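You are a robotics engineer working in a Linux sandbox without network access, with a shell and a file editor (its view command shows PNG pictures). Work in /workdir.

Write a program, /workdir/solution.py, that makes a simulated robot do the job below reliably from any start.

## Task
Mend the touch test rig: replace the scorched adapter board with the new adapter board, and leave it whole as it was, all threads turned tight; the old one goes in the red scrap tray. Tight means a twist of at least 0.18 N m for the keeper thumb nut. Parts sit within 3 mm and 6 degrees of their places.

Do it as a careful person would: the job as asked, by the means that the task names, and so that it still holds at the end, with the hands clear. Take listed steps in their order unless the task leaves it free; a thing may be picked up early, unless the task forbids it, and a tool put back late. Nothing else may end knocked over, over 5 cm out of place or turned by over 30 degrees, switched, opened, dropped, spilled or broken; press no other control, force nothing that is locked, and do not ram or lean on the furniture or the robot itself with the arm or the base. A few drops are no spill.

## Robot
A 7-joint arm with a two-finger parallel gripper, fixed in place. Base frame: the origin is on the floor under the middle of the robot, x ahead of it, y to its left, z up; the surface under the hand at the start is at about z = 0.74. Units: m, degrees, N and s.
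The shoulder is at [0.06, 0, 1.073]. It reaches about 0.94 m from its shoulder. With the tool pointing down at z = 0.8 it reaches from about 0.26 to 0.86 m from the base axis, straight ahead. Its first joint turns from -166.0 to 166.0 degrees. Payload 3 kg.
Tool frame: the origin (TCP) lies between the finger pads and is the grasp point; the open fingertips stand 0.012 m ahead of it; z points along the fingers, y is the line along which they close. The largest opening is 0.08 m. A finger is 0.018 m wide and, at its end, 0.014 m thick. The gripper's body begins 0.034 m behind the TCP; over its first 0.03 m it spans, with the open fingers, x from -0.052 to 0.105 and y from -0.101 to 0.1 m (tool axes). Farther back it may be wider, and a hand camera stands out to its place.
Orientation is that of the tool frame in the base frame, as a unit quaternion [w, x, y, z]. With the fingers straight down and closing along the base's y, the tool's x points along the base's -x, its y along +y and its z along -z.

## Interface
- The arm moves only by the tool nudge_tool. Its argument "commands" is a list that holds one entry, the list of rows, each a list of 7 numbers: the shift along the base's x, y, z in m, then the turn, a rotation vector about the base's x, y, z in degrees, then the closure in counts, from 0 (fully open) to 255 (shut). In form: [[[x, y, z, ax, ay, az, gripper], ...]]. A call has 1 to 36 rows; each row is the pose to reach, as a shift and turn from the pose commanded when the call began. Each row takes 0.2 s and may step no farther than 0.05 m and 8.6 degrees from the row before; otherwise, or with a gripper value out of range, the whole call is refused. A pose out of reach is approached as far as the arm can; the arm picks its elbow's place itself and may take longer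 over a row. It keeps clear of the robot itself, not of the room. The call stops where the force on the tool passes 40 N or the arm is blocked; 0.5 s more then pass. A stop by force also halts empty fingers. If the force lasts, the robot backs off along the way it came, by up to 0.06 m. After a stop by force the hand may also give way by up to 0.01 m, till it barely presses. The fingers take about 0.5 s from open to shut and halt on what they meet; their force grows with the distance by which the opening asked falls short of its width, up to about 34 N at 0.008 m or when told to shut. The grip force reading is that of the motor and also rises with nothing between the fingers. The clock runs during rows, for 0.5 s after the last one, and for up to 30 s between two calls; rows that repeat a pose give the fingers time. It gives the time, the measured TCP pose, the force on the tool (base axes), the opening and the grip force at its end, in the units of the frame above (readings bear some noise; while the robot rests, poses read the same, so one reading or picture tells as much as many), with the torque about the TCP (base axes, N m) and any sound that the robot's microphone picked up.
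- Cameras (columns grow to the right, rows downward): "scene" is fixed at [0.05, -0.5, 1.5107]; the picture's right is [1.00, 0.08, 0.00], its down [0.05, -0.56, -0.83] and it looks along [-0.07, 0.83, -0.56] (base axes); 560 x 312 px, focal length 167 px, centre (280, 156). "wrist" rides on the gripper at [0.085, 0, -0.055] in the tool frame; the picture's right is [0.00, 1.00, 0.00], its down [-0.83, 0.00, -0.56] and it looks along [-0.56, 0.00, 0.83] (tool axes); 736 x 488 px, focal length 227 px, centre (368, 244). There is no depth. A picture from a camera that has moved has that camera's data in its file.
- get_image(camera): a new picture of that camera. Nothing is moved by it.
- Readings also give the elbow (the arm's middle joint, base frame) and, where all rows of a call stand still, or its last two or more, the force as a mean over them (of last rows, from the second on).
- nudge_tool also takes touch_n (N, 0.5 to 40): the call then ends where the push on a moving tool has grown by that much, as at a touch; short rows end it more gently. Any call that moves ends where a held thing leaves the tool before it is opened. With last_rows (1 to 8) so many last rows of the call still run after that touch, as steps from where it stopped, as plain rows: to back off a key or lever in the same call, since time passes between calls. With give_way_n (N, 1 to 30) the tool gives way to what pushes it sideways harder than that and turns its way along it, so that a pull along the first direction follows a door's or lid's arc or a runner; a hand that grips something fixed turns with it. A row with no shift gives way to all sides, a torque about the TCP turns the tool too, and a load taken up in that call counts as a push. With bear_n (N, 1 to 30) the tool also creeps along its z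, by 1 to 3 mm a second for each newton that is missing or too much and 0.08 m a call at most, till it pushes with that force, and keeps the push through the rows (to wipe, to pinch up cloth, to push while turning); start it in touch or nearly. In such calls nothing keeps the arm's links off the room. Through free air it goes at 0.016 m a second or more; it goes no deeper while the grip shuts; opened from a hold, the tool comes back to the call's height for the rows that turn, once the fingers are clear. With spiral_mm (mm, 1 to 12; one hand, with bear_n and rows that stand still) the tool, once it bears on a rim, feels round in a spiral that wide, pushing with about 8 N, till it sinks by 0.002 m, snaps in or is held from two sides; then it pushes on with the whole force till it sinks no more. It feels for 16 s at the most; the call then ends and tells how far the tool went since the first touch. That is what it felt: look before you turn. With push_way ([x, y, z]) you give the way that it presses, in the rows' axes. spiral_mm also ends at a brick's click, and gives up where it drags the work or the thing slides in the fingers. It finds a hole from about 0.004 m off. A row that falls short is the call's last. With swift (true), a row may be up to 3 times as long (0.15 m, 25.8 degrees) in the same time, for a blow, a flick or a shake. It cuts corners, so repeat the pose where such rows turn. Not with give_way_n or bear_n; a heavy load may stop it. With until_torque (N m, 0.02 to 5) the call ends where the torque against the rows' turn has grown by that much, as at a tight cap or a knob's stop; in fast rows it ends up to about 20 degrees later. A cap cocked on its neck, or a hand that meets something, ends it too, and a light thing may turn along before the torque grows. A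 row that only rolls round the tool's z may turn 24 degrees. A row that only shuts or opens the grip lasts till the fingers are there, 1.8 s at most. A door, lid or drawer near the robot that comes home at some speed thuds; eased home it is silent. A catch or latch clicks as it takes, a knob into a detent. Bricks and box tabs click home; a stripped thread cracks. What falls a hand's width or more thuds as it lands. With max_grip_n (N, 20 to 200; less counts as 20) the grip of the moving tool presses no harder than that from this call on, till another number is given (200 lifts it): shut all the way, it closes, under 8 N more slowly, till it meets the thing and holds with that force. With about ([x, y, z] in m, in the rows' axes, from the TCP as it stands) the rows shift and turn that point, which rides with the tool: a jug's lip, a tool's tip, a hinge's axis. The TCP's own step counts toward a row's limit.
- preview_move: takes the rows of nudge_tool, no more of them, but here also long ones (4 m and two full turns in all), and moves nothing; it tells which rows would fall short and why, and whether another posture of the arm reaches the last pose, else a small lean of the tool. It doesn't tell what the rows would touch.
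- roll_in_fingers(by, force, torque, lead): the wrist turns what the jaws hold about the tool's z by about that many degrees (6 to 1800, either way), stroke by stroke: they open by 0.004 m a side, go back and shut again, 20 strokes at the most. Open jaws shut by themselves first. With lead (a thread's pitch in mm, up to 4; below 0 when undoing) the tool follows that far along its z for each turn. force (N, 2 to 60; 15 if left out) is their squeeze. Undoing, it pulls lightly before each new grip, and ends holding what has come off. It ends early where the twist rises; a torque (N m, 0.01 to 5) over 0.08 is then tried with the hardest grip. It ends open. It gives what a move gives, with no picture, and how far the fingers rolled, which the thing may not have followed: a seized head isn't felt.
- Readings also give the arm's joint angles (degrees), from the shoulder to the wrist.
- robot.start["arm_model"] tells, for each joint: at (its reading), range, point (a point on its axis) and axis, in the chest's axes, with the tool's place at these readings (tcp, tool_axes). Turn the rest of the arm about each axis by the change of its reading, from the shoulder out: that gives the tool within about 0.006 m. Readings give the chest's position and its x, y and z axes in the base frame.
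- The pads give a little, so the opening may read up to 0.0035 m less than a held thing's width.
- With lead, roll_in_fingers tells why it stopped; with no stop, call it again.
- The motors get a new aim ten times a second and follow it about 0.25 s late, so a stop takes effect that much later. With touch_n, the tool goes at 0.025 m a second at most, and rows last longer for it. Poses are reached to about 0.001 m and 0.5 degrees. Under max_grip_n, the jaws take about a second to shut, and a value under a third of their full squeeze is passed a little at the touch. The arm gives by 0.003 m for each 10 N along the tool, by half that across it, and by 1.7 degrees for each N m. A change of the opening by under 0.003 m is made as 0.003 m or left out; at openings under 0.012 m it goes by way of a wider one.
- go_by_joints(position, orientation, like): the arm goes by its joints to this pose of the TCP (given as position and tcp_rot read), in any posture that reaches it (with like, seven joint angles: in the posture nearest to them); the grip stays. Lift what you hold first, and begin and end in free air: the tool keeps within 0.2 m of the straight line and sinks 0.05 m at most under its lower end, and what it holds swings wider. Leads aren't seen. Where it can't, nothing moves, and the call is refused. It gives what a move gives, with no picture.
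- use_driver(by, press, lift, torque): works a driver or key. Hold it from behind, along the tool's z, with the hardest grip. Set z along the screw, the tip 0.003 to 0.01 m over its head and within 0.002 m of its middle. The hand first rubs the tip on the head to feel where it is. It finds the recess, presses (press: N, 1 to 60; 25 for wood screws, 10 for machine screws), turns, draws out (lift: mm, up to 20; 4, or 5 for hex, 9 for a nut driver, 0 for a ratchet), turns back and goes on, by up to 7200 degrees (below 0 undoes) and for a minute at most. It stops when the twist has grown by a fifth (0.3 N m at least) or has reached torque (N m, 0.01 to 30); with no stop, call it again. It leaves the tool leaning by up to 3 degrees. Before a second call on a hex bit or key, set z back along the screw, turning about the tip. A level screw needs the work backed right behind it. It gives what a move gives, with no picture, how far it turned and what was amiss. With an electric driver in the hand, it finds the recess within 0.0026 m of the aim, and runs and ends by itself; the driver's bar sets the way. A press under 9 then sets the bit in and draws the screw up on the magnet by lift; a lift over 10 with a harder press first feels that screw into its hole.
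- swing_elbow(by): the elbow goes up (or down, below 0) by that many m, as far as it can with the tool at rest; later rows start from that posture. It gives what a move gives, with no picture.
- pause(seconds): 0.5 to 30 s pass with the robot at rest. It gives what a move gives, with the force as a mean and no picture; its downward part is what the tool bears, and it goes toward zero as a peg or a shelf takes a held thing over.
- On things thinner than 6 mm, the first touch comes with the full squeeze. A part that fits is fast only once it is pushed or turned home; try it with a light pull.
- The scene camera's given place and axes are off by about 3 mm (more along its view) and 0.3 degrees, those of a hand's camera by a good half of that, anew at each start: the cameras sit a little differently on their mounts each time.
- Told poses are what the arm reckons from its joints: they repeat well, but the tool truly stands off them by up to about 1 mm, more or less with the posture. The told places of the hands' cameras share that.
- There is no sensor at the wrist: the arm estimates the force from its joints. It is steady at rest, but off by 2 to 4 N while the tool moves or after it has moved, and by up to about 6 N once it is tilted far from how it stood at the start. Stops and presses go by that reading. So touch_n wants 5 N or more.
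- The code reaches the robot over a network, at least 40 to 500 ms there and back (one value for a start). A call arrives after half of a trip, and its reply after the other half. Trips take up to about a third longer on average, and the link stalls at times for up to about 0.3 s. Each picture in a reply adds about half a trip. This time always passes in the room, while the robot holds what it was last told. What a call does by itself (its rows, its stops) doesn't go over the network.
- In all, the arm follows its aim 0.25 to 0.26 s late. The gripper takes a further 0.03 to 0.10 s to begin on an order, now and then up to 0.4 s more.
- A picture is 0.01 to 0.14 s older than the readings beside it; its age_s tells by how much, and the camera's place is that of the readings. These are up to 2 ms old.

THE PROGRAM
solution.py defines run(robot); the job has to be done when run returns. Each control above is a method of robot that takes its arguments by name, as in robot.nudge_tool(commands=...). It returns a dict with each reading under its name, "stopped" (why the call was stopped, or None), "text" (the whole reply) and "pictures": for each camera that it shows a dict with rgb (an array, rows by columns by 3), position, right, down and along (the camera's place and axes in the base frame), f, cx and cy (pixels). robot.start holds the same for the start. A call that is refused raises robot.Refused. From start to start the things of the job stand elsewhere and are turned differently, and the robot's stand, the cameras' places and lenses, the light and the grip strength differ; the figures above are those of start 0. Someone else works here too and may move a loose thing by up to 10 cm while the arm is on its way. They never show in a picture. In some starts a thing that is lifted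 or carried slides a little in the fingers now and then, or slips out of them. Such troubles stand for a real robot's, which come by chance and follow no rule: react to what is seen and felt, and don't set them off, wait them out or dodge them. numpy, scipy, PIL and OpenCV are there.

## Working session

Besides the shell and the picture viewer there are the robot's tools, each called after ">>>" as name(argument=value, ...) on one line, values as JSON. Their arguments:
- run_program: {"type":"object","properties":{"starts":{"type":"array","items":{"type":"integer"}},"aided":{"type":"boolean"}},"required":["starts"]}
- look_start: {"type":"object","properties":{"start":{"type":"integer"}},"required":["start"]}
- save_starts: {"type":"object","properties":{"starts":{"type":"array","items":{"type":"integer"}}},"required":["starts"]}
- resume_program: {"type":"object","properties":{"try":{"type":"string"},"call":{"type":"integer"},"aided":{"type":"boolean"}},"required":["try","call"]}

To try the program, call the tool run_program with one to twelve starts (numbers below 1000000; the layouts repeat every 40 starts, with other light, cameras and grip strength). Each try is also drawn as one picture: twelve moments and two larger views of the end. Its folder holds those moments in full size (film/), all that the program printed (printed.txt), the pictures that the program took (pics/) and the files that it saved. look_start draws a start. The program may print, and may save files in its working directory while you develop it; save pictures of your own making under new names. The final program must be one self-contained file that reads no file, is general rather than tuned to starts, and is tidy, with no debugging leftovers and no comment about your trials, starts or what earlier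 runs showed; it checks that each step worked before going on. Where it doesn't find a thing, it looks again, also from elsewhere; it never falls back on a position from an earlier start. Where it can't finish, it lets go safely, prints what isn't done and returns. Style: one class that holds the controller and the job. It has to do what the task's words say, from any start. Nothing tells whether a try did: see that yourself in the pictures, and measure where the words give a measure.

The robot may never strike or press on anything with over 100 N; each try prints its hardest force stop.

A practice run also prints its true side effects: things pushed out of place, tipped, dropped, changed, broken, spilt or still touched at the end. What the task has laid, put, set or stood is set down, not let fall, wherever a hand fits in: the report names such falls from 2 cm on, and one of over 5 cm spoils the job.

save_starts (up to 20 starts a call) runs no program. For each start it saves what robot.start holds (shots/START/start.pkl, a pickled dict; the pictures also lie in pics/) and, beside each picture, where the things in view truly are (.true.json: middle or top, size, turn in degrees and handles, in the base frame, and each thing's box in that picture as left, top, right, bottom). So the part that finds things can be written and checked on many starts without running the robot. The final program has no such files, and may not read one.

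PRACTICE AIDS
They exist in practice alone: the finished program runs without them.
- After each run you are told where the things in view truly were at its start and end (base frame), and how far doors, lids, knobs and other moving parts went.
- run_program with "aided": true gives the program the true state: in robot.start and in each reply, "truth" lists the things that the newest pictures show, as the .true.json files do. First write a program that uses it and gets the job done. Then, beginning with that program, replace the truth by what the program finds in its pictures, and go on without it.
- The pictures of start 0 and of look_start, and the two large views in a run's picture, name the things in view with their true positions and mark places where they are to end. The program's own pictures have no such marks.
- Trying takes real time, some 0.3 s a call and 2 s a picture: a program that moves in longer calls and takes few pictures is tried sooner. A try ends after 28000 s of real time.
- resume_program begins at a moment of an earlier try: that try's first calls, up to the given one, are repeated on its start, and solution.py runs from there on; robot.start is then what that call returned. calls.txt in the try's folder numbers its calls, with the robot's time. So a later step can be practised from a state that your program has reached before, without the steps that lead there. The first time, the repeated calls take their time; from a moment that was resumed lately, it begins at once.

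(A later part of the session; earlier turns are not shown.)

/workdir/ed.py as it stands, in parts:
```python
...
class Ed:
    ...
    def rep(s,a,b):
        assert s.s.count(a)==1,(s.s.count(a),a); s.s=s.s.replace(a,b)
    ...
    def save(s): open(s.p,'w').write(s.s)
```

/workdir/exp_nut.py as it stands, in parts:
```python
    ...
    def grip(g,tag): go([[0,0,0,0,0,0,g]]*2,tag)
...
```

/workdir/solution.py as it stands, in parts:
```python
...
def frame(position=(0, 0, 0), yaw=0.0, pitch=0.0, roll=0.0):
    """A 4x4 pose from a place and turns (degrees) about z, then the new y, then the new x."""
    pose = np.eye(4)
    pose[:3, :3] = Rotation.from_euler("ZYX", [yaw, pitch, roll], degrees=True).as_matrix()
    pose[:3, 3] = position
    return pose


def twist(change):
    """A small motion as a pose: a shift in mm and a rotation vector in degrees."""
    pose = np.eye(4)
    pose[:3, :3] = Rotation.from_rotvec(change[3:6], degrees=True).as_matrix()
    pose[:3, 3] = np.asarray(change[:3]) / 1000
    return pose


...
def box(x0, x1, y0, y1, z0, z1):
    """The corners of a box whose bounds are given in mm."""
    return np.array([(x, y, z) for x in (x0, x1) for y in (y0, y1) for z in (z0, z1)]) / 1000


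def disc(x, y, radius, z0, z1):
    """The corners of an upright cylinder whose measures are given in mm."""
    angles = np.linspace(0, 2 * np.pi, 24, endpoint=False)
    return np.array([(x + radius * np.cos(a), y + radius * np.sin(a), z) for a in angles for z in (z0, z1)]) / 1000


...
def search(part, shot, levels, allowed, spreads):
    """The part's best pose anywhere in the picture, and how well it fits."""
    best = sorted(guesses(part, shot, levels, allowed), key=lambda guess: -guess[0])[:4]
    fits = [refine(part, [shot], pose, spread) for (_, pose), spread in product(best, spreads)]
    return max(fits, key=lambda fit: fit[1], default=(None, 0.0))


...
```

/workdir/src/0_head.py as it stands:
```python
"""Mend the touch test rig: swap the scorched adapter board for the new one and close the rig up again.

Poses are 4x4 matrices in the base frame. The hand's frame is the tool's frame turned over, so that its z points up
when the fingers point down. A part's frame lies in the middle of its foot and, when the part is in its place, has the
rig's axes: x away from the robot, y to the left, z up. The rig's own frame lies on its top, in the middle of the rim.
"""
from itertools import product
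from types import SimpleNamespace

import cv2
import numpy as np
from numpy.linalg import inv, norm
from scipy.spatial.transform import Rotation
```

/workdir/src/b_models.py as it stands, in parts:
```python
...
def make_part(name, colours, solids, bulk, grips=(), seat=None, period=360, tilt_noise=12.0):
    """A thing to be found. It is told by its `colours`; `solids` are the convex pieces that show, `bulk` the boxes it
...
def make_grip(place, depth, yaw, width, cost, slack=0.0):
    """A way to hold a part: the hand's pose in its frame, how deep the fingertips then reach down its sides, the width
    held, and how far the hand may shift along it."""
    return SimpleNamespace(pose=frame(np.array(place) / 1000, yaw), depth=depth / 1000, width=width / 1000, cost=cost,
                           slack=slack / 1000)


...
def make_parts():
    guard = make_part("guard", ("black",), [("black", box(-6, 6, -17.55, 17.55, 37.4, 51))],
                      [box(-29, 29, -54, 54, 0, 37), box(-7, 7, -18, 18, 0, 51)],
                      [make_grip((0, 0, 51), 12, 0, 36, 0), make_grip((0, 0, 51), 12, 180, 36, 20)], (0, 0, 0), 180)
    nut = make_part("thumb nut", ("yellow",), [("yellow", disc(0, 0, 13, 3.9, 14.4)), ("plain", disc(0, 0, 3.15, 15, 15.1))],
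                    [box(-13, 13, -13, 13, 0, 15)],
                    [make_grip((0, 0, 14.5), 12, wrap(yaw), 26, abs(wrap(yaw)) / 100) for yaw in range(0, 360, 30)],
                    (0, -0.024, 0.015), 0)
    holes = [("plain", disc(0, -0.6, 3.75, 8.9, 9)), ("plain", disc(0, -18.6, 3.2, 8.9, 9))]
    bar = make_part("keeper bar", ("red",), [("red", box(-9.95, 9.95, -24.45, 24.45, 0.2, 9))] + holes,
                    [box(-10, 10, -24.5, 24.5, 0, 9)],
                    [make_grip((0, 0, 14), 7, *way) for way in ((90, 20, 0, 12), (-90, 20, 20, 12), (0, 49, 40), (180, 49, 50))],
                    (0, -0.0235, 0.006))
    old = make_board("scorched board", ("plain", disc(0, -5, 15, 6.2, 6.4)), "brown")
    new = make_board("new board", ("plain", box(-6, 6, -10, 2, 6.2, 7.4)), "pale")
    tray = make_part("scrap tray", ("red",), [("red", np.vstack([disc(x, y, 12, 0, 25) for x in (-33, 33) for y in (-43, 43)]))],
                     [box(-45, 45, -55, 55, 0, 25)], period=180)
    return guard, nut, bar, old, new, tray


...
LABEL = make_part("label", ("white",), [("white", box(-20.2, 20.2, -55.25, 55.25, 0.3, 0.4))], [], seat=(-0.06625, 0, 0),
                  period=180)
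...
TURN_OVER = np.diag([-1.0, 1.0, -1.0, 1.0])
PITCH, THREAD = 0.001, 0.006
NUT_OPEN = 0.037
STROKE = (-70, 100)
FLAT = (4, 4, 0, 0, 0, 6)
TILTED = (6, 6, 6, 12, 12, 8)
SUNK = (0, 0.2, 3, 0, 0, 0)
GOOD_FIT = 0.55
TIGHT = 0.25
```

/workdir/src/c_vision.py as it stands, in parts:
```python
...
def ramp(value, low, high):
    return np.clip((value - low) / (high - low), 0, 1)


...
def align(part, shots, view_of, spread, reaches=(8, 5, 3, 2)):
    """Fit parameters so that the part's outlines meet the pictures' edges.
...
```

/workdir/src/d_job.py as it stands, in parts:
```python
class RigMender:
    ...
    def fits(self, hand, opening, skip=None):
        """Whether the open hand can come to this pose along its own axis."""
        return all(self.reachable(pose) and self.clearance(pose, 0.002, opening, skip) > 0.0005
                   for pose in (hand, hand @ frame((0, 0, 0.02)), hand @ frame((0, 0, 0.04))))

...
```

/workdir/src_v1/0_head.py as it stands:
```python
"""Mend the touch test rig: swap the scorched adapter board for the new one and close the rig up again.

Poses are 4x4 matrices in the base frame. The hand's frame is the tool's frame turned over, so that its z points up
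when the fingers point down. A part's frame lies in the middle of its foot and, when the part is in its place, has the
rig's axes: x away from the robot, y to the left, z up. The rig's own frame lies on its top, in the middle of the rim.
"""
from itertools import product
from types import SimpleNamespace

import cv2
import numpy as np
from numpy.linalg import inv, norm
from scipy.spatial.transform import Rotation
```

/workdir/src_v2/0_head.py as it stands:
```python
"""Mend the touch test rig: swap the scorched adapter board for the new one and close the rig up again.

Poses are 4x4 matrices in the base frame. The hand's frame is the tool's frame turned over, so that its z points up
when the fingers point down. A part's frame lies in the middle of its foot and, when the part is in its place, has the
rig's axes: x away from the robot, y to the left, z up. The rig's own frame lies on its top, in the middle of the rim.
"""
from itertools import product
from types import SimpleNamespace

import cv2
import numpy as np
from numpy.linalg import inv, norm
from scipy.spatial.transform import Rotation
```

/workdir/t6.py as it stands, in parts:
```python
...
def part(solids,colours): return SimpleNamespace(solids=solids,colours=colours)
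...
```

```bash
cd /workdir; sed -n 381,900p src/d_job.py
```

```text
                    return
        raise RuntimeError(f"it isn't clear how the {part.name} lies")

    def confirm(self, part):
        """Check with a new picture that the part lies about where it is thought to, and note just where. Less is asked
        of the picture each time that a survey has had to settle the matter, as this view may be a poor one."""
        pose, quality = self.fit(part, [self.look()], FLAT)
        distance, angle = gap(pose, part.pose)
        part.steady = quality > 0.62 - 0.12 * part.doubts and distance < 0.005 and (angle < 8 or not part.period)
        part.doubts = 0 if part.steady else part.doubts + 1
        if part.steady and quality > 0.72:
            part.pose = pose if part.period else frame(pose[:3, 3]) @ frame(-part.pose[:3, 3]) @ part.pose
        return part.steady

    def see_hold(self, shot):
        """Note how far the held part has sunk in the fingers by now."""
        start = max((shifted(self.hold, dz=dz) for dz in np.arange(-0.012, 0.007, 0.002)),
                    key=lambda hold: agreement(self.held, shot, shot.hand @ hold))
        view = inv(shot.camera) @ shot.hand
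        change, met = align(self.held, [shot], lambda change, _: view @ twist(change) @ start, SUNK, (4, 3, 2))
        if np.sqrt(met * agreement(self.held, shot, shot.hand @ twist(change) @ start)) > GOOD_FIT:
            self.hold = shifted(start, dz=change[2] / 1000)

    # ------------------------------------------------------------ handling

    def lose(self, why):
        part, self.held = self.held, None
        part.pose = self.hand @ self.hold
        part.steady = False
        raise InterruptedError(f"the {part.name} {why}")

    def approach(self, part, hand, opening):
        """Go to just short of this pose of the hand, and make sure that the part still lies there."""
        self.opening = opening
        self.travel(hand @ frame((0, 0, 0.04)))
        if not self.confirm(part):
            raise InterruptedError(f"the {part.name} isn't where it was")

    def drag(self, part):
        """Draw a part along the bench with the shut fingertips pressing lightly on its top."""
        hand, way = self.plan_drag(part)
        self.approach(part, hand, 0.04)
        self.set_opening(0)
        self.move(shifted(hand, dz=0.01), 0.005)
        self.feel(hand, (0, 0, -1), 0.008)
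        pressed = shifted(self.hand, dz=-0.003)
        self.follow([pressed] + self.line(pressed, shifted(pressed, *way), 0.004))
        self.move(shifted(self.hand, dz=0.03), 0.005)
        self.set_opening(0.04)
        part.pose, part.steady = shifted(part.pose, *way), False

    def pick(self, part):
        """Take a part and lift it out of its place."""
        if not part.steady:
            self.survey(part)
        plan = self.plan_grip(part)
        if plan is None:
            self.drag(part)
            raise InterruptedError(f"the {part.name} had to be drawn nearer first")
        width, opening, hand, squared = plan
        self.approach(part, part.pose @ hand, opening)
        goal = part.pose @ hand
        self.settle(goal @ frame((0, 0, 0.025)))
        if self.feel(goal, -goal[:3, 2]) < 0.004:
            self.set_opening(0)
        if abs(self.width - width) > 0.003:
            part.steady = False
            self.set_opening(opening)
            self.move(self.hand @ frame((0, 0, 0.04)))
            raise InterruptedError(f"the fingers missed the {part.name}")
        off = inv(goal) @ self.hand
        self.held, self.hold_width = part, self.width
        self.hold = inv(squared @ frame((off[0, 3], 0, off[2, 3]), 0, np.degrees(np.arctan2(off[0, 2], off[2, 2]))))
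        height = part.pose[2, 3] + 0.012
        if self.rig_offset(part) < 0.004:
            height = max(height, (self.rig @ part.seat)[2, 3] + self.entry(part))
            if part is self.nut:
                self.unscrew()
        if not self.move(shifted(self.aim, dz=height - (self.aim @ self.hold)[2, 3]), 0.003):
            self.release()
            raise InterruptedError(f"the {part.name} is stuck")

    def rig_offset(self, part):
        """How far the part is, sideways, from its place in the rig."""
        return norm((inv(self.rig @ part.seat) @ part.pose)[:2, 3])

    def entry(self, part):
        """How far above its place a part is clear of what guides it there."""
        return 0.034 - part.seat[2, 3] if part is self.nut or part is self.bar else 0.013

    def held_squarely(self):
        """Whether the part is held as the rig leaves room for."""
        off = inv(self.held.grips[0].pose) @ inv(self.hold)
        if self.held is self.nut:
            return norm(off[:2, 3]) < 0.0015 and -0.004 < off[2, 3] < 0.007 and tilt_of(off) < 3
        return norm(off[:2, 3]) < 0.004 and -0.004 < off[2, 3] < 0.008 and gap(off, np.eye(4))[1] < 6

    def bring(self, pose, height):
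        """Carry the held part to this height above a pose, allowing for any slide in the fingers. Gives a picture.
        The guard crosses the rig's edge end first, as it would topple if it fell there sideways."""
        now = self.hand @ self.hold
        if self.held is self.guard and self.inset(now[:3, 3]) * self.inset(pose[:3, 3]) < 0:
            for place in GUARD_LANE[::1 if self.inset(now[:3, 3]) > 0 else -1]:
                self.travel(self.rig @ frame(place, 180 * round(yaw_of(inv(self.rig) @ now) / 180)) @ inv(self.hold))
        above = shifted(pose, dz=height)
        self.travel(above @ inv(self.hold))
        shot = self.look()
        self.see_hold(shot)
        if gap(self.hand @ self.hold, above)[0] > 0.003:
            self.move(above @ inv(self.hold), 0.005, 4)
        return shot

    def release(self):
        """Open the fingers, draw them back and see whether the part stays as it was put."""
        part, self.held = self.held, None
        part.pose = self.hand @ self.hold
        if tilt_of(part.pose) < 8:
            part.pose = frame(part.pose[:3, 3], yaw_of(part.pose))
        self.set_opening(self.hold_width + 0.014)
        self.move(self.aim @ frame((0, 0, 0.04)))
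        return self.confirm(part)

    def set_down(self, pose, early=0.006):
        """Lower the held part till it stands, and let go. False, and still held, if it meets something too early."""
        if self.feel(pose @ inv(self.hold), (0, 0, -1), 0.012) > early:
            self.move(shifted(self.hand, dz=0.015))
            return False
        self.hold = inv(self.hand) @ pose
        self.release()
        return True

    def park(self, near=None):
        """Set the held part down on a free place near this one (in the rig's frame), or near where it is."""
        if near is None:
            near = (inv(self.rig) @ self.hand @ self.hold)[:3, 3]
        taken = []
        for pose in self.free_places(near):
            if any(gap(pose, other)[0] < 0.05 for other in taken):
                continue
            shot = self.past_held(self.bring(pose, 0.02))
            floor = apply(inv(shot.camera) @ pose, spread_over(self.held.bulk[0] * (1.3, 1.3, 0), 0.003))
            pixels = project(shot, floor)[None]
            busy = sum(sample(shot.colours[colour], pixels) for colour in ("red", "green", "yellow"))
            if (busy * sample(shot.free, pixels) > 0.7).mean() < 0.08 and self.set_down(pose, 0.006 * (1 + len(taken))):
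                return
            taken.append(pose)
            if len(taken) == 5:
                break
        raise RuntimeError(f"there is no room to set the {self.held.name} down")

    def insert(self, pose, rest=0.0):
        """Lower the held part into its place till it rests there, or `rest` m above it."""
        for dx, dy in ((0, 0), (0, 0), (0.001, 0), (-0.001, 0), (0, 0.001), (0, -0.001)):
            aim = pose @ frame((dx, dy, 0))
            self.bring(aim, self.entry(self.held))
            if not self.held_squarely():
                break
            self.settle(shifted(aim, dz=self.entry(self.held)) @ inv(self.hold))
            if self.feel(shifted(aim, dz=rest) @ inv(self.hold), (0, 0, -1), 0.008) < 0.0025:
                return
            self.move(shifted(aim, dz=self.entry(self.held)) @ inv(self.hold), 0.004)
        self.regrip()

    def regrip(self):
        name = self.held.name
        self.park()
        raise InterruptedError(f"the {name} has to be taken anew")

    # ------------------------------------------------------------ the thumb nut

    def over_stud(self, yaw, height):
        """The hand's pose on the stud's axis, at this yaw from the bearing."""
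        return self.from_polar(*self.polar(self.rig @ self.nut.seat)[:2], height, yaw)

    def turn_nut(self, yaw, turn=12.5, **options):
        """Turn the nut till the hand has this yaw, rising or sinking with the thread."""
        height, now = self.polar(self.aim)[2:4]
        return self.move(self.over_stud(yaw, height + PITCH * (yaw - now) / 360), turn=turn, **options)

    def regrip_nut(self, yaw, height):
        """Let go of the nut, swing back to this yaw and take it again at this height."""
        self.opening = NUT_OPEN
        self.follow([self.over_stud(self.polar(self.aim)[3], height)] * 2)
        goal = self.over_stud(yaw, height)
        self.follow(self.line(self.aim, goal, 0.01, 22) + [goal])
        self.set_opening(0)

    def nut_is_free(self):
        """Pull lightly at the nut: True if it comes along."""
        before = self.hand[2, 3]
        self.follow([shifted(self.aim, dz=before + 0.003 - self.aim[2, 3])] * 3)
        return self.hand[2, 3] - before > 0.0017

    def unscrew(self):
        start, turned = self.hand[2, 3], 0.0
        for _ in range(26):
            turned += STROKE[1] - self.polar(self.aim)[3]
            self.turn_nut(STROKE[1])
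            if self.nut_is_free():
                return
            self.regrip_nut(STROKE[0], start + min(PITCH * turned / 360, THREAD))
        self.release()
        raise RuntimeError("the thumb nut doesn't come off")

    def nut_is_tight(self, height):
        """Whether the nut bears the twist asked for, twice. The torque reading drifts, so the twist is taken as its
        drop when the jaws let go; and it comes and goes with the nut's ribs, so the strokes differ in length."""
        twists = []
        for stroke in (12, 20, 28, 16, 24, 32):
            self.regrip_nut(45, height)
            self.turn_nut(45 - stroke, 4)
            loaded = self.reply["ft_torque"][2]
            self.set_opening(NUT_OPEN)
            twists = sorted(twists + [loaded - self.reply["ft_torque"][2]])
            if len(twists) > 1 and (twists[-2] >= TIGHT or twists[-1] < TIGHT / 2):
                break
        return twists[-2] >= TIGHT

    def screw_on(self):
        """Start the nut, which rests on the stud's tip, on its thread and turn it down tight."""
        height = self.hand[2, 3]
        for _ in range(5):
            self.follow([shifted(self.aim, dz=height - 0.0015 - self.aim[2, 3])])
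            self.turn_nut(STROKE[0])
            if not self.nut_is_free():
                break
            self.follow([shifted(self.aim, dz=height - 0.0005 - self.aim[2, 3])])
            self.regrip_nut(STROKE[1], height)
        else:
            self.move(shifted(self.aim, dz=0.014), 0.003)
            self.regrip()
        lowest, left = (self.rig @ self.nut.seat @ self.nut.grips[0].pose)[2, 3], THREAD
        for _ in range(22):
            self.regrip_nut(STROKE[1], lowest + left)
            ran = self.turn_nut(STROKE[0], until_torque=0.33)
            left = max(left - PITCH * (STROKE[1] - self.polar(self.aim)[3]) / 360, 0.0)
            if not (ran and left) and self.nut_is_tight(lowest + left):
                return
        self.release()
        raise InterruptedError("the thumb nut doesn't get tight")

    # ------------------------------------------------------------ the job

    def take_off(self, part, near):
        self.pick(part)
        self.park(near)

    def in_tray(self):
        x, y, z = (inv(self.tray.pose) @ self.old.pose)[:3, 3]
        return abs(x) < 0.03 and abs(y) < 0.04 and z < 0.02

    def discard(self):
        """Lay the scorched board in the scrap tray."""
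        if self.tray.pose is None:
            self.scan(self.tray)
        if not self.old.steady:
            self.survey(self.old)
        if self.in_tray():
            return
        self.pick(self.old)
        for _ in range(5):
            tray = self.tray.pose
            places = (tray @ frame((0, 0, 0.004), yaw) @ frame((0, -0.006, 0)) for yaw in (0, 180, 90, -90, 30, -30))
            pose = next((pose for pose in places if self.fits(pose @ inv(self.hold), self.hold_width + 0.014, self.tray)), None)
            if pose is None:
                self.regrip()
            if not self.sight(self.tray, self.past_held(self.bring(pose, 0.034))):
                self.scan(self.tray)
            elif gap(tray, self.tray.pose)[0] < 0.006 and gap(tray, self.tray.pose)[1] < 12 and self.set_down(pose):
                break
        if self.held or not self.old.steady or not self.in_tray():
            raise InterruptedError("the scorched board isn't in the tray")

    def is_seated(self, part):
        off = inv(self.rig @ part.seat) @ part.pose
        return norm(off[:2, 3]) < 0.0018 and abs(off[2, 3]) < 0.002 and tilt_of(off) < 3 \
            and (part is self.nut or abs(wrap(yaw_of(off), part.period)) < 4)

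    def install(self, part):
        """Put a part into its place in the rig, make it fast and see that it sits there."""
        self.pick(part)
        if not self.held_squarely():
            self.regrip()
        seat = self.rig @ part.seat
        if part is self.nut:
            seat = frame(seat[:3, 3], self.polar(seat)[0] + STROKE[1] + yaw_of(self.hold))
            self.insert(seat, 0.0065)
            self.screw_on()
        elif part is self.guard:
            self.insert(seat, 0.0013)
            if not (self.press(29) or self.press(35)):
                self.release()
                raise InterruptedError("the guard didn't snap in")
        else:
            self.insert(seat)
            self.press(12)
        self.hold = inv(self.hand) @ seat
        if not (self.release() and self.is_seated(part)):
            self.survey(part)
            if not self.is_seated(part):
                raise InterruptedError(f"the {part.name} doesn't sit in its place")

    def persist(self, step, *arguments):
        """Do a step, beginning it anew whenever something gets in its way."""
        for _ in range(10):
            try:
                if self.held:
                    self.park()
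                return step(*arguments)
            except InterruptedError as trouble:
                print(f"Trying again: {trouble}.")
        raise RuntimeError("it went wrong too often")

    def stand_clear(self):
        """Set down whatever is held, and raise the hand."""
        try:
            if self.held:
                self.park()
        except (InterruptedError, RuntimeError, self.robot.Refused):
            if self.held:
                self.feel(shifted(self.hand, dz=-0.15), (0, 0, -1))
                self.release()
        self.aim = self.hand
        self.move(shifted(self.hand, dz=0.03))
        bearing, radius, height = self.polar(self.hand)[:3]
        self.move(self.from_polar(bearing, min(radius, 0.55), max(height, 0.95)), 0.03)

    def mend(self):
        steps = [("find the rig", self.look_round),
                 ("take the guard off", self.take_off, self.guard, (-0.11, -0.16, -0.036)),
                 ("take the thumb nut off", self.take_off, self.nut, (-0.07, -0.04, 0)),
                 ("take the keeper bar off", self.take_off, self.bar, (-0.07, 0.03, 0)),
                 ("lay the scorched board in the tray", self.discard),
                 ("put the new board in", self.install, self.new),
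                 ("put the keeper bar back", self.install, self.bar),
                 ("turn the thumb nut on tight", self.install, self.nut),
                 ("snap the guard back on", self.install, self.guard)]
        try:
            while steps:
                self.persist(*steps[0][1:])
                steps.pop(0)
            print("The rig is mended.")
        except (RuntimeError, self.robot.Refused) as trouble:
            print(f"Giving up: {trouble}. Not done: {'; '.join(step[0] for step in steps)}.")
        self.stand_clear()


def run(robot):
    RigMender(robot).mend()
```

```bash
cd /workdir; ls runs/024_start72 runs/024_start72/* | head -40; sed -n 225,238p runs/024_start72/calls.txt | cut -c1-260; echo; sed -n 128,150p runs/024_start72/printed.txt | cut -c1-250; echo; sed -n 128,145p runs/024_start78/printed.txt | cut -c1-250; cat src/z_dev.py
```

```text
runs/024_start72/calls.txt
runs/024_start72/film.png
runs/024_start72/log.txt
runs/024_start72/printed.txt
runs/024_start72/rows.txt
runs/024_start72/shot_001.pkl
runs/024_start72/shot_002.pkl
runs/024_start72/shot_003.pkl
runs/024_start72/shot_004.pkl
runs/024_start72/shot_005.pkl
runs/024_start72/shot_006.pkl
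runs/024_start72/shot_007.pkl
runs/024_start72/shot_008.pkl
runs/024_start72/shot_009.pkl
runs/024_start72/shot_010.pkl
runs/024_start72/shot_011.pkl
runs/024_start72/shot_012.pkl
runs/024_start72/shot_013.pkl
runs/024_start72/shot_014.pkl
runs/024_start72/shot_015.pkl
runs/024_start72/shot_016.pkl
runs/024_start72/shot_017.pkl
runs/024_start72/shot_018.pkl
runs/024_start72/shot_019.pkl
runs/024_start72/shot_020.pkl
runs/024_start72/shot_021.pkl
runs/024_start72/shot_022.pkl
runs/024_start72/shot_023.pkl
runs/024_start72/shot_024.pkl
runs/024_start72/shot_025.pkl
runs/024_start72/shot_026.pkl
runs/024_start72/shot_027.pkl
runs/024_start72/shot_028.pkl
runs/024_start72/shot_029.pkl
runs/024_start72/shot_030.pkl
runs/024_start72/shot_031.pkl
runs/024_start72/shot_032.pkl
runs/024_start72/shot_033.pkl
runs/024_start72/shot_034.pkl
runs/024_start72/solution.py
225 454.3 s nudge_tool
226 456.1 s nudge_tool
227 458.8 s nudge_tool
228 460.2 s nudge_tool
229 465.0 s nudge_tool
230 466.9 s nudge_tool
231 469.6 s nudge_tool
232 470.7 s nudge_tool
233 474.4 s nudge_tool
234 476.2 s nudge_tool
235 478.8 s nudge_tool
236 480.7 s nudge_tool
237 485.1 s nudge_tool
238 486.6 s nudge_tool




# ---- dev logging
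import pickle, functools, traceback, time
DROP = {}
_log = open('log.txt', 'w'); _n = [0]; _depth = [0]
def L(*a): print('  ' * _depth[0] + ' '.join(str(x) for x in a), file=_log, flush=True)
def _p(self, T):
    if T is None: return None
    R = inv(self.rig) @ T if self.rig is not None else T
    return '(%.1f %.1f %.1f y%.1f t%.1f)' % (*(R[:3, 3] * 1000), yaw_of(R), tilt_of(R))
def _h(T): return '(%.1f %.1f %.1f r%s)' % (*(T[:3, 3] * 1000), np.round(Rotation.from_matrix(T[:3, :3]).as_rotvec(degrees=True), 1))
def _wrap(name):
    f = getattr(RigMender, name)
    @functools.wraps(f)
    def g(self, *a, **k):
        part = next((x for x in a if hasattr(x, 'bulk')), None)
        if name in _BIG: L('>', name, part.name if part else '', 't=%.0f' % self.reply['clock']); _depth[0] += 1
        before = self.hold
        try: r = f(self, *a, **k)
        except Exception as e:
            if not getattr(e, 'seen', 0): e.seen = 1; L('!!', name, repr(e))
            raise
        finally:
            if name in _BIG: _depth[0] -= 1
        if name in ('sight', 'confirm', 'survey'): L(name, part.name, r, _p(self, part.pose))
        elif name == 'see_hold': L(name, _h(self.hold @ inv(before)), 'SAME' if self.hold is before else 'SLID' if gap(self.hold, before)[0] > 0.002 else '')
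        elif name == 'plan_grip': L(name, r and (_h(r[2]), r[0], r[1]))
        elif name == 'plan_drag': L(name, _p(self, r[0]), np.round(inv(self.rig)[:3, :3] @ r[1] * 1000))
        elif name == 'feel': L(name, 'short %.1f' % (r * 1000), 'off', np.round((inv(a[0]) @ self.hand)[:2, 3] * 1000, 1))
        elif name == 'find_leaflet': L(name, np.round(np.interp(np.arange(-0.3, 0.41, 0.1), *self.leaflet) * 1000))
        elif name == 'pick': L('held', _h(inv(self.hold)), self.width)
        elif name == 'calibrate': L(name, r, _h(self.mount), _h(self.rig), np.round(self.cast, 2))
        elif name in ('has_slid', 'press', 'nut_is_tight') and (r or name != 'has_slid'): L(name, r, _p(self, self.hand))
        return r
    setattr(RigMender, name, g)
_BIG = ('take_off', 'discard', 'install', 'park', 'unscrew', 'screw_on', 'scan', 'regrip')
for _name in _BIG + ('sight', 'confirm', 'survey', 'see_hold', 'plan_grip', 'plan_drag', 'feel', 'pick', 'calibrate', 'find_leaflet', 'press', 'nut_is_tight'):
    if hasattr(RigMender, _name): _wrap(_name)
_refine = refine
def refine(part, shots, pose, spread):
    r = _refine(part, shots, pose, spread)
    import sys
    if sys._getframe(2).f_code.co_name in ('confirm', 'survey'): L('  q=%.2f' % r[1])
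    return r
class _Spy:
    def __init__(s, r): s._r = r; s.job = None; s.rows = open('rows.txt', 'w'); s.k = 0
    def __getattr__(s, n): return getattr(s._r, n)
    def nudge_tool(s, **k):
        import sys, random
        j = s.job; f = sys._getframe(2)
        if DROP and j.held and f.f_code.co_name == 'travel' and len(k['commands'][0]) > 5 and s.__dict__.setdefault('dropped', {}).get(j.held.name, 0) < 2 and random.random() < DROP.get(j.held.name, 0):
            rows = k['commands'][0]; i = random.randrange(1, len(rows) - 2); s.dropped[j.held.name] = s.dropped.get(j.held.name, 0) + 1
            k['commands'][0] = rows = rows[:i + 3]
            for row in rows[i:]: row[6] = 255 * (1 - (j.hold_width + 0.008) / 0.08)
            r = s._r.nudge_tool(**k); s._r.nudge_tool(commands=[[[0, 0, 0.004, 0, 0, 0, rows[-1][6]]]])
            r = s._r.nudge_tool(commands=[[[0, 0, 0, 0, 0, 0, 255]] * 2]); r['stopped'] = 'dropped'; s.k += 3
            L('DROP', j.held.name, 'row', i, 'from', np.round(apply(inv(j.rig), (shifted(j.aim, *rows[i + 0][:3]) @ j.hold)[:3, 3]) * 1000), 'w', r['grip_width']); return r
        r = s._r.nudge_tool(**k); s.k += 1
        if k['commands'][0][-1][6] < 200 and getattr(s, 'shut', 0) and len(k['commands'][0]) == 2 and not np.any(k['commands'][0][-1][:6]) and r['grip_width'] < 0.0385 and r['grip_width'] > 0.035: L('twist %.2f' % (s.tz - r['ft_torque'][2]))
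        s.shut, s.tz = k['commands'][0][-1][6] > 254, r['ft_torque'][2]
        heard = [x for x in r['text'].split('\n') if x.startswith('heard')]
        print(s.k, r['clock'], len(k['commands'][0]), {a: b for a, b in k.items() if a != 'commands'}, r['position'], r['ft_force'], r['ft_torque'], r['grip_width'], r['gripper_force'], r['joint angles'][6], r['stopped'] or '', heard or '', file=s.rows, flush=True)
        if heard or (r['stopped'] and not set(k) & {'touch_n', 'until_torque'}): L('* call', s.k, heard, r['stopped'])
        return r
    def get_image(s, **k):
        r = s._r.get_image(**k); s.k += 1; _n[0] += 1; j = s.job
        p = dict(r['pictures']['wrist']); p['rgb'] = cv2.imencode('.png', p['rgb'])[1]
        pickle.dump(dict(pic=p, mount=j.mount, cast=j.cast, width=j.width, rig=j.rig, hfc=j.hand_from_camera, held=j.held and j.held.name, hold=j.hold,
                         poses={q.name: q.pose for q in j.parts}, truth=r.get('truth'), call=s.k), open('shot_%03d.pkl' % _n[0], 'wb'))
        t = ''
        for x in r.get('truth') or []:
            if j.rig is not None and 'centre' in x and 'leaflet' not in x['name']:
                v = (*np.round(apply(inv(j.rig), x['centre']) * 1000).astype(int).tolist(), round(wrap(x['yaw'] + 90 - yaw_of(j.rig))), x['tilt'])
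                if s.__dict__.setdefault('last', {}).get(x['name']) != v: t += ' %s%s' % (x['name'].split()[0 if 'board' in x['name'] else -1], v); s.last[x['name']] = v
        L('[pic %d]' % _n[0], t)
        return r
def run(robot):
    spy = _Spy(robot); job = spy.job = RigMender(spy); t = time.time()
    try: job.mend()
    except Exception: L(traceback.format_exc()); print(traceback.format_exc()[-600:])
    L('end t=%.0f real=%.0f calls=%d' % (job.reply['clock'], time.time() - t, spy.k))
```

```bash
cd /workdir; for s in 72 78; do echo == $s; awk '$1>=216 && $1<=245' runs/024_start$s/rows.txt | cut -c1-230; done; for s in runs/024_start*; do echo -n "$s: "; grep twist $s/log.txt | tail -4 | tr -d '\n'; echo; done
```

```text
== 72
216 431.1 2 {} [0.6154, 0.1596, 0.8097] [-3.3, -2.9, 2.8] [0.11, 0.06, -0.09] 0.0249 35.6 -85.4  
217 435.1 14 {'until_torque': 0.33} [0.6143, 0.1614, 0.8092] [-5.7, -0.5, 2.2] [0.12, -0.06, 0.0] 0.0249 35.2 62.8  
218 437.0 2 {} [0.6142, 0.1614, 0.8092] [0.4, -1.6, 1.4] [0.1, 0.0, 0.03] 0.037 0.1 62.8  
219 439.6 9 {} [0.6155, 0.1599, 0.8091] [0.1, -0.9, 0.9] [0.1, 0.05, -0.03] 0.037 0.1 -85.4  
220 441.1 2 {} [0.6151, 0.1597, 0.8093] [-2.0, -2.1, 1.4] [0.14, 0.07, 0.0] 0.0246 35.3 -85.3  
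221 444.7 14 {'until_torque': 0.33} [0.6143, 0.1612, 0.8089] [-6.2, -0.2, 2.4] [-0.04, 0.11, 0.04] 0.0246 34.6 63.1  
222 446.6 2 {} [0.6143, 0.1612, 0.8089] [0.3, -0.3, 1.7] [-0.04, 0.13, 0.01] 0.0365 0.1 63.2  
223 449.2 9 {} [0.616, 0.1603, 0.8083] [1.5, -0.3, 0.7] [0.03, 0.1, -0.1] 0.0365 0.1 -84.9  
224 450.6 2 {} [0.6151, 0.1598, 0.808] [-0.2, -1.3, 1.8] [0.01, 0.19, -0.12] 0.0252 35.6 -84.7  
225 454.3 14 {'until_torque': 0.33} [0.6146, 0.1611, 0.8077] [-5.4, -0.3, 2.3] [0.02, 0.08, -0.1] 0.0252 35.2 63.2  
226 456.1 2 {} [0.6146, 0.1611, 0.8077] [0.9, -1.4, 1.4] [0.06, 0.14, -0.06] 0.0372 0.0 63.2  
227 458.8 9 {} [0.6162, 0.1604, 0.8074] [-0.3, -0.1, 1.8] [0.05, -0.05, -0.21] 0.0372 0.1 -84.2  
228 460.2 2 {} [0.6153, 0.1597, 0.8074] [-2.8, -2.0, 2.4] [0.09, -0.01, -0.18] 0.0251 35.1 -84.1  
229 465.0 14 {'until_torque': 0.33} [0.6142, 0.1612, 0.807] [-5.0, -0.5, 2.5] [0.18, 0.01, -0.02] 0.0249 35.2 63.5  
230 466.9 2 {} [0.6143, 0.1612, 0.807] [0.9, -0.5, 1.6] [0.03, 0.1, 0.01] 0.037 0.1 63.5  
231 469.6 9 {} [0.616, 0.1606, 0.8079] [0.8, 0.5, 2.2] [-0.01, 0.07, -0.05] 0.037 0.0 -84.6  
232 470.7 2 {} [0.615, 0.1603, 0.8078] [1.1, 0.2, 2.0] [0.14, 0.06, -0.06] 0.0246 34.5 -84.5 stopped in row 1: the force on the tool passed its limit at 40 N (the readings are from after the stop); the commanded pose is now the me
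233 474.4 14 {'until_torque': 0.33} [0.6148, 0.1607, 0.8073] [-2.6, 0.4, 2.1] [0.02, 0.15, -0.16] 0.0246 33.7 64.0  
234 476.2 2 {} [0.615, 0.1609, 0.8069] [0.1, -0.2, 2.9] [0.0, 0.11, -0.16] 0.0365 0.1 63.8  
235 478.8 9 {} [0.6149, 0.1605, 0.8072] [0.6, 0.7, 1.4] [-0.17, 0.05, -0.16] 0.0365 0.0 -83.6  
236 480.7 2 {} [0.6148, 0.1605, 0.8073] [-0.1, -0.1, 1.9] [-0.11, 0.11, -0.17] 0.0251 35.0 -83.9  
237 485.1 14 {'until_torque': 0.33} [0.6146, 0.1608, 0.8069] [-2.0, 0.9, 1.5] [0.1, 0.12, -0.07] 0.0251 34.9 63.8  
238 486.6 2 {} [0.6151, 0.1607, 0.8067] [0.8, -0.6, 1.7] [0.14, 0.07, -0.1] 0.0371 0.0 63.8  
239 489.2 9 {} [0.6146, 0.1604, 0.8062] [1.0, 0.4, 0.7] [-0.03, 0.1, -0.07] 0.0371 0.1 -84.0  
240 490.7 2 {} [0.6146, 0.1604, 0.8063] [0.7, -0.1, 1.1] [-0.04, 0.12, -0.06] 0.0251 35.6 -83.9  
241 494.3 14 {'until_torque': 0.33} [0.6146, 0.1606, 0.8059] [1.3, 0.2, 1.5] [-0.01, 0.03, -0.1] 0.0251 35.4 64.0  
242 495.8 2 {} [0.6146, 0.1606, 0.8059] [0.8, 0.0, 1.6] [-0.04, 0.07, -0.09] 0.037 0.0 63.9  
243 498.4 9 {} [0.6154, 0.1601, 0.8057] [0.8, 0.5, 1.5] [-0.09, 0.06, 0.06] 0.037 0.2 -83.8  
244 499.9 2 {} [0.6149, 0.16, 0.8056] [-0.9, 0.0, 1.4] [-0.09, 0.04, 0.08] 0.0246 34.6 -83.8  
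245 503.8 14 {'until_torque': 0.33} [0.615, 0.1606, 0.8053] [-1.6, -1.1, 1.0] [0.1, -0.05, -0.12] 0.0248 34.4 63.2 stopped in row 14: the torque grew by the amount asked; the commanded pose is now the measured one 
== 78
216 384.6 2 {} [0.6634, 0.0615, 0.8101] [3.8, 1.4, -0.6] [-0.02, 0.03, -0.23] 0.0248 40.8 -90.4  
217 389.7 14 {'until_torque': 0.33} [0.6641, 0.0603, 0.8094] [4.0, -4.6, 0.3] [0.41, -0.36, -0.02] 0.0248 40.6 57.7  
218 391.4 2 {} [0.6641, 0.0602, 0.8094] [-0.4, -2.0, -0.6] [0.36, -0.14, -0.02] 0.0367 0.0 57.7  
219 393.9 9 {} [0.6626, 0.0602, 0.8088] [0.0, -0.7, -0.5] [0.1, -0.06, -0.12] 0.0367 0.0 -90.2  
220 395.1 2 {} [0.6636, 0.0606, 0.809] [3.2, 0.4, -0.7] [0.05, -0.09, -0.1] 0.0245 40.8 -90.2  
221 398.6 14 {'until_torque': 0.33} [0.6636, 0.0606, 0.8085] [2.6, -1.9, -0.1] [0.33, -0.09, -0.13] 0.0245 40.7 57.8  
222 399.9 2 {} [0.6627, 0.0607, 0.8087] [-0.2, -1.5, -0.2] [0.3, -0.15, -0.14] 0.0364 0.1 58.2  
223 402.3 9 {} [0.6626, 0.0606, 0.8088] [-0.3, -2.0, -0.5] [0.09, -0.11, -0.18] 0.0364 0.1 -90.4  
224 403.6 2 {} [0.6639, 0.061, 0.8087] [1.8, -1.2, -0.4] [0.1, -0.16, -0.19] 0.0248 41.7 -90.3  
225 408.2 14 {'until_torque': 0.33} [0.664, 0.0607, 0.8082] [5.1, -0.7, -0.5] [-0.03, 0.14, -0.16] 0.0248 40.4 58.2  
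226 409.9 2 {} [0.664, 0.0607, 0.8082] [0.2, -0.1, -0.8] [0.11, -0.06, -0.15] 0.0371 0.0 58.2  
227 412.4 9 {} [0.6629, 0.0606, 0.8083] [1.9, -1.8, 0.0] [0.11, 0.11, -0.13] 0.0371 0.1 -90.4  
228 413.6 2 {} [0.6636, 0.0611, 0.8084] [5.4, -1.1, -0.4] [0.17, 0.18, -0.1] 0.0248 41.0 -90.3  
229 417.2 14 {'until_torque': 0.33} [0.664, 0.0604, 0.8081] [2.5, -1.9, 0.3] [0.15, -0.04, -0.13] 0.0248 40.4 57.9  
230 418.5 2 {} [0.6629, 0.0605, 0.8071] [-0.8, -1.6, 0.1] [0.19, -0.15, -0.14] 0.0367 0.1 58.0  
231 421.0 9 {} [0.6624, 0.0605, 0.8072] [0.0, -1.1, 1.1] [0.08, 0.02, -0.18] 0.0367 0.1 -90.3  
232 421.9 2 {} [0.6637, 0.0607, 0.8072] [0.0, -0.2, 1.3] [0.02, -0.02, -0.19] 0.0245 41.2 -90.3 stopped in row 1: the force on the tool passed its limit at 40 N (the readings are from after the stop); the commanded pose is now the
233 426.6 14 {'until_torque': 0.33} [0.6636, 0.0607, 0.8068] [1.7, -0.6, -1.6] [0.07, -0.1, -0.19] 0.0245 40.6 59.0  
234 427.7 2 {} [0.6633, 0.0606, 0.8077] [-0.6, -1.1, -1.3] [0.12, -0.07, -0.2] 0.0364 0.0 58.6  
235 430.1 9 {} [0.6629, 0.0603, 0.8076] [0.0, -1.0, -1.0] [0.06, -0.1, -0.22] 0.0364 0.0 -89.8  
236 431.4 2 {} [0.6637, 0.0609, 0.8079] [3.3, -1.2, -1.1] [0.12, -0.08, -0.21] 0.0248 40.4 -89.7  
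237 435.7 14 {'until_torque': 0.33} [0.6638, 0.0608, 0.8075] [4.0, -1.5, 0.0] [0.14, -0.11, -0.26] 0.0248 40.9 59.1  
238 436.8 2 {} [0.6628, 0.061, 0.8073] [-0.1, -1.5, -0.2] [0.14, -0.13, -0.18] 0.0371 0.1 59.1  
239 439.2 9 {} [0.6627, 0.0611, 0.8072] [-0.8, -0.5, -1.0] [0.12, -0.13, -0.09] 0.0371 0.1 -89.8  
240 440.5 2 {} [0.6635, 0.0615, 0.8075] [2.0, 0.4, -1.4] [0.09, -0.09, -0.08] 0.0248 41.2 -89.8  
241 444.0 14 {'until_torque': 0.33} [0.6641, 0.0602, 0.8069] [1.4, 0.2, -0.2] [-0.07, -0.06, -0.08] 0.0248 40.5 58.9  
242 445.2 2 {} [0.6631, 0.0614, 0.8071] [-2.1, 0.7, 0.2] [-0.02, -0.13, -0.09] 0.0367 0.0 58.8  
243 447.6 9 {} [0.6631, 0.0614, 0.8069] [0.4, -1.1, 0.0] [-0.03, -0.01, -0.17] 0.0367 0.1 -89.4  
244 448.9 2 {} [0.6636, 0.0615, 0.807] [2.5, -1.6, -0.4] [0.01, -0.07, -0.18] 0.0245 40.7 -89.3  
245 452.5 14 {'until_torque': 0.33} [0.664, 0.0605, 0.8064] [2.3, 0.5, -1.6] [-0.09, 0.16, -0.26] 0.0245 40.9 34.2 stopped in row 13: the torque grew by the amount asked; the commanded pose is now the measured one 
runs/024_start46:     twist -0.06    twist 0.02    twist 0.30    twist 0.29
runs/024_start52:     twist 0.00    twist -0.02    twist 0.46    twist 0.51
runs/024_start56:     twist -0.11    twist -0.17    twist 0.35    twist 0.35
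runs/024_start61:     twist 0.23    twist 0.34    twist 0.34
runs/024_start64:     twist 0.42    twist 0.40
runs/024_start68:     twist 0.35    twist 0.18    twist 0.19    twist 0.37
runs/024_start71:     twist 0.23    twist 0.45    twist 0.39
runs/024_start72:     twist 0.23    twist 0.50    twist 0.05    twist 0.37
runs/024_start74:     twist 0.14    twist 0.11    twist 0.31    twist 0.48
runs/024_start75:     twist 0.42    twist 0.11    twist 0.05    twist 0.36
runs/024_start77:     twist 0.19    twist 0.57    twist 0.32
runs/024_start78:     twist 0.31    twist 0.36
```

```bash
cd /workdir; cp -r src src_v3; cat build.sh; ./build.sh final; wc solution.py; awk 'length>124' solution.py | wc -l; python -m pyflakes solution.py 2>&1 | head; python - <<'E'
import ast,re,collections
s=open('/workdir/solution.py').read()
t=ast.parse(s)
names=[n.name for n in ast.walk(t) if isinstance(n,(ast.FunctionDef,ast.ClassDef))]
names+=[x.id for n in t.body if isinstance(n,ast.Assign) for tg in n.targets for x in ast.walk(tg) if isinstance(x,ast.Name)]
for n in names:
    if len(re.findall(r'\b'+n+r'\b',s))<2: print('unused',n)
print([ (i+1,l) for i,l in enumerate(s.split('\n')) if re.search(r'open\(|pickle|truth|start \d|trial|TODO|debug',l)])
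print(max(len(l) for l in s.split('\n')))
E
tail -5 solution.py
```

```text
#!/bin/bash
cd /workdir/src; cat 0_head.py a_geometry.py b_models.py c_vision.py d_job.py > ../clean.py
if [ "$1" = final ]; then cp ../clean.py ../solution.py; else cat ../clean.py z_dev.py > ../solution.py; fi
cd ..; python -c "import solution" && python -m pyflakes clean.py 2>/dev/null; wc -l clean.py
1110 clean.py
 1110  6948 57354 solution.py
6
python3.13: No module named pyflakes
unused run
unused __init__
[]
129
        self.stand_clear()


def run(robot):
    RigMender(robot).mend()
```

```bash
cd /workdir; awk 'length>120 {print FILENAME":"FNR": "length": "$0}' src/0_head.py src/a_geometry.py src/b_models.py src/c_vision.py src/d_job.py; cat ed.py
```

```text
src/b_models.py:8: 121:     return SimpleNamespace(name=name, colours=colours, solids=solids, heart=solids[0][1].mean(0), bulk=bulk, grips=grips,
src/b_models.py:25: 126:     grips = [make_grip((0, 18, 21), 8.7, *way) for way in by_connector] + [make_grip((0, 0, 14), 4, *way) for way in by_edges]
src/b_models.py:34: 125:     nut = make_part("thumb nut", ("yellow",), [("yellow", disc(0, 0, 13, 3.9, 14.4)), ("plain", disc(0, 0, 3.15, 15, 15.1))],
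src/b_models.py:41: 129:                     [make_grip((0, 0, 14), 7, *way) for way in ((90, 20, 0, 12), (-90, 20, 20, 12), (0, 49, 40), (180, 49, 50))],
src/b_models.py:45: 129:     tray = make_part("scrap tray", ("red",), [("red", np.vstack([disc(x, y, 12, 0, 25) for x in (-33, 33) for y in (-43, 43)]))],
src/b_models.py:80: 121: LABEL = make_part("label", ("white",), [("white", box(-20.2, 20.2, -55.25, 55.25, 0.3, 0.4))], [], seat=(-0.06625, 0, 0),
src/c_vision.py:9: 124:     pose[:3, :3] = Rotation.from_matrix(np.column_stack([picture[axis] for axis in ("right", "down", "along")])).as_matrix()
src/c_vision.py:33: 124:     colours["plain"] = 1 - np.maximum(np.maximum(colours["green"], colours["yellow"]), colours["red"] * ramp(r, 0.25, 0.45))
src/d_job.py:3: 121:     """Controller and job. A step that has to begin anew raises InterruptedError, one that can't be done RuntimeError."""
src/d_job.py:113: 121:         snapped = any("heard" in line and ("snap" in line or "click" in line) for line in self.reply["text"].split("\n"))
src/d_job.py:172: 122:         options = product(part.grips, (0, -1, 1), (0, 0.002, 0.004), range(-40, 41, 5), range(-12, 13, 6), (0.013, 0.006))
src/d_job.py:174: 121:             if (shift and not grip.slack) or rise + grip.width / 2 * abs(np.sin(np.radians(roll))) > grip.depth - 0.0035:
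src/d_job.py:185: 124:         for turn, margin in sorted(product(range(-120, 121, 20), (0.02, 0.0)), key=lambda way: abs(way[0]) - 4000 * way[1]):
src/d_job.py:278: 122:         change, met = align(LABEL, shots, lambda change, shot: inv(shot.told @ twist(change[6:])) @ label @ twist(change),
src/d_job.py:301: 125:         paper = cv2.morphologyEx((shot.colours["white"] * shot.free > 0.9).astype(np.uint8), cv2.MORPH_OPEN, np.ones((5, 5)))
src/d_job.py:342: 123:             (-0.06, 0.04, 0), (-0.08, 0.3, 0), (-0.08, -0.22, 0), (-0.2, 0.05, 0), (-0.04, 0.12, 70), (-0.04, -0.02, -60))]
src/d_job.py:644: 128:             pose = next((pose for pose in places if self.fits(pose @ inv(self.hold), self.hold_width + 0.014, self.tray)), None)
import re
class Ed:
    def __init__(s,p): s.p='/workdir/src/'+p; s.s=open(s.p).read()
    def rep(s,a,b):
        assert s.s.count(a)==1,(s.s.count(a),a); s.s=s.s.replace(a,b)
    def method(s,name,new):
        i=s.s.index('    def %s('%name); m=re.search(r'\n\n(    def |    # ---|\ndef )',s.s[i:]); j=i+m.start()
        s.s=s.s[:i]+new.strip('\n')+s.s[j:] if new.strip() else s.s[:i]+s.s[j+2:]
    def func(s,name,new):
        i=s.s.index('\ndef %s('%name)+1; m=re.search(r'\n\n\n',s.s[i:]); j=i+m.start() if m else len(s.s)-1
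        s.s=s.s[:i]+new.strip('\n')+s.s[j:]
    def save(s): open(s.p,'w').write(s.s)
```

```bash
cd /workdir; python - <<'E'
from ed import Ed
e=Ed('b_models.py')
e.rep('''    return SimpleNamespace(name=name, colours=colours, solids=solids, heart=solids[0][1].mean(0), bulk=bulk, grips=grips,
                           seat=None if seat is None else frame(seat), period=period, tilt_noise=tilt_noise,
                           pose=None, steady=False, doubts=0)''',
'''    return SimpleNamespace(name=name, colours=colours, solids=solids, heart=solids[0][1].mean(0), bulk=bulk,
                           grips=grips, seat=None if seat is None else frame(seat), period=period,
                           tilt_noise=tilt_noise, pose=None, steady=False, doubts=0)''')
e.rep('''    grips = [make_grip((0, 18, 21), 8.7, *way) for way in by_connector] + [make_grip((0, 0, 14), 4, *way) for way in by_edges]
''','''    grips = [make_grip((0, 18, 21), 8.7, *way) for way in by_connector]
    grips += [make_grip((0, 0, 14), 4, *way) for way in by_edges]
''')
e.rep('''    nut = make_part("thumb nut", ("yellow",), [("yellow", disc(0, 0, 13, 3.9, 14.4)), ("plain", disc(0, 0, 3.15, 15, 15.1))],
''','''    nut = make_part("thumb nut", ("yellow",),
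                    [("yellow", disc(0, 0, 13, 3.9, 14.4)), ("plain", disc(0, 0, 3.15, 15, 15.1))],
''')
e.rep('''    bar = make_part("keeper bar", ("red",), [("red", box(-9.95, 9.95, -24.45, 24.45, 0.2, 9))] + holes,
                    [box(-10, 10, -24.5, 24.5, 0, 9)],
                    [make_grip((0, 0, 14), 7, *way) for way in ((90, 20, 0, 12), (-90, 20, 20, 12), (0, 49, 40), (180, 49, 50))],
                    (0, -0.0235, 0.006))''',
'''    ways = ((90, 20, 0, 12), (-90, 20, 20, 12), (0, 49, 40), (180, 49, 50))
    bar = make_part("keeper bar", ("red",), [("red", box(-9.95, 9.95, -24.45, 24.45, 0.2, 9))] + holes,
                    [box(-10, 10, -24.5, 24.5, 0, 9)], [make_grip((0, 0, 14), 7, *way) for way in ways],
                    (0, -0.0235, 0.006))''')
e.rep('''    tray = make_part("scrap tray", ("red",), [("red", np.vstack([disc(x, y, 12, 0, 25) for x in (-33, 33) for y in (-43, 43)]))],
                     [box(-45, 45, -55, 55, 0, 25)], period=180)''',
'''    rounded = np.vstack([disc(x, y, 12, 0, 25) for x in (-33, 33) for y in (-43, 43)])
    tray = make_part("scrap tray", ("red",), [("red", rounded)], [box(-45, 45, -55, 55, 0, 25)], period=180)''')
e.rep('''LABEL = make_part("label", ("white",), [("white", box(-20.2, 20.2, -55.25, 55.25, 0.3, 0.4))], [], seat=(-0.06625, 0, 0),
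                  period=180)''','''LABEL = make_part("label", ("white",), [("white", box(-20.2, 20.2, -55.25, 55.25, 0.3, 0.4))], [],
                  seat=(-0.06625, 0, 0), period=180)''')
e.rep('''PITCH, THREAD = 0.001, 0.006
NUT_OPEN = 0.037
STROKE = (-70, 100)
FLAT = (4, 4, 0, 0, 0, 6)
TILTED = (6, 6, 6, 12, 12, 8)
SUNK = (0, 0.2, 3, 0, 0, 0)
GOOD_FIT = 0.55
TIGHT = 0.25
''','''PITCH, THREAD = 0.001, 0.006                # the stud's pitch, and how far the nut runs on it
NUT_OPEN = 0.037                            # the opening at which the fingers swing round the nut
STROKE = (-70, 100)                         # the hand's yaws between which it turns the nut
TIGHT = 0.25                                # the twist (N m) asked of the nut, with a margin for the reading
FLAT = (4, 4, 0, 0, 0, 6)                   # how far a fit may stray (mm, degrees): for a part that lies flat,
TILTED = (6, 6, 6, 12, 12, 8)               # for one that may lie anyhow,
SUNK = (0, 0.2, 3, 0, 0, 0)                 # and for one in the fingers
GOOD_FIT = 0.55
''')
e.save()
e=Ed('c_vision.py')
e.rep('''    pose[:3, :3] = Rotation.from_matrix(np.column_stack([picture[axis] for axis in ("right", "down", "along")])).as_matrix()
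''','''    axes = np.column_stack([picture[axis] for axis in ("right", "down", "along")])
    pose[:3, :3] = Rotation.from_matrix(axes).as_matrix()
''')
e.rep('''    colours["plain"] = 1 - np.maximum(np.maximum(colours["green"], colours["yellow"]), colours["red"] * ramp(r, 0.25, 0.45))
''','''    bright_red = colours["red"] * ramp(r, 0.25, 0.45)
    colours["plain"] = 1 - np.maximum(np.maximum(colours["green"], colours["yellow"]), bright_red)
''')
e.save()
e=Ed('d_job.py')
e.rep('''    """Controller and job. A step that has to begin anew raises InterruptedError, one that can't be done RuntimeError."""''',
'''    """Controller and job. A step raises InterruptedError to begin anew, and RuntimeError if it can't be done."""''')
e.rep('''        snapped = any("heard" in line and ("snap" in line or "click" in line) for line in self.reply["text"].split("\\n"))
''','''        heard = [line for line in self.reply["text"].split("\\n") if "heard" in line]
        snapped = any("snap" in line or "click" in line for line in heard)
''')
e.rep('''        options = product(part.grips, (0, -1, 1), (0, 0.002, 0.004), range(-40, 41, 5), range(-12, 13, 6), (0.013, 0.006))
''','''        options = product(part.grips, (0, -1, 1), (0, 0.002, 0.004), range(-40, 41, 5), range(-12, 13, 6),
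                          (0.013, 0.006))
''')
e.rep('''            if (shift and not grip.slack) or rise + grip.width / 2 * abs(np.sin(np.radians(roll))) > grip.depth - 0.0035:
''','''            shallower = rise + grip.width / 2 * abs(np.sin(np.radians(roll)))
            if (shift and not grip.slack) or shallower > grip.depth - 0.0035:
''')
e.rep('''        for turn, margin in sorted(product(range(-120, 121, 20), (0.02, 0.0)), key=lambda way: abs(way[0]) - 4000 * way[1]):
''','''        options = product(range(-120, 121, 20), (0.02, 0.0))
        for turn, margin in sorted(options, key=lambda option: abs(option[0]) - 4000 * option[1]):
''')
e.rep('''        change, met = align(LABEL, shots, lambda change, shot: inv(shot.told @ twist(change[6:])) @ label @ twist(change),
''','''        change, met = align(LABEL, shots,
                            lambda change, shot: inv(shot.told @ twist(change[6:])) @ label @ twist(change),
''')
e.rep('''        paper = cv2.morphologyEx((shot.colours["white"] * shot.free > 0.9).astype(np.uint8), cv2.MORPH_OPEN, np.ones((5, 5)))
''','''        white = (shot.colours["white"] * shot.free > 0.9).astype(np.uint8)
        paper = cv2.morphologyEx(white, cv2.MORPH_OPEN, np.ones((5, 5)))
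''')
e.rep('''            (-0.06, 0.04, 0), (-0.08, 0.3, 0), (-0.08, -0.22, 0), (-0.2, 0.05, 0), (-0.04, 0.12, 70), (-0.04, -0.02, -60))]
''','''            (-0.06, 0.04, 0), (-0.08, 0.3, 0), (-0.08, -0.22, 0),
            (-0.2, 0.05, 0), (-0.04, 0.12, 70), (-0.04, -0.02, -60))]
''')
e.rep('''            pose = next((pose for pose in places if self.fits(pose @ inv(self.hold), self.hold_width + 0.014, self.tray)), None)
''','''            opening = self.hold_width + 0.014
            pose = next((pose for pose in places if self.fits(pose @ inv(self.hold), opening, self.tray)), None)
''')
e.save()
E
./build.sh final; awk 'length>120' solution.py | wc -l; diff <(cat src_v3/{0_head,a_geometry,b_models,c_vision,d_job}.py) solution.py | grep -c '^[<>]'; tail -3 solution.py
```

```text
1122 clean.py
0
70

def run(robot):
    RigMender(robot).mend()
```

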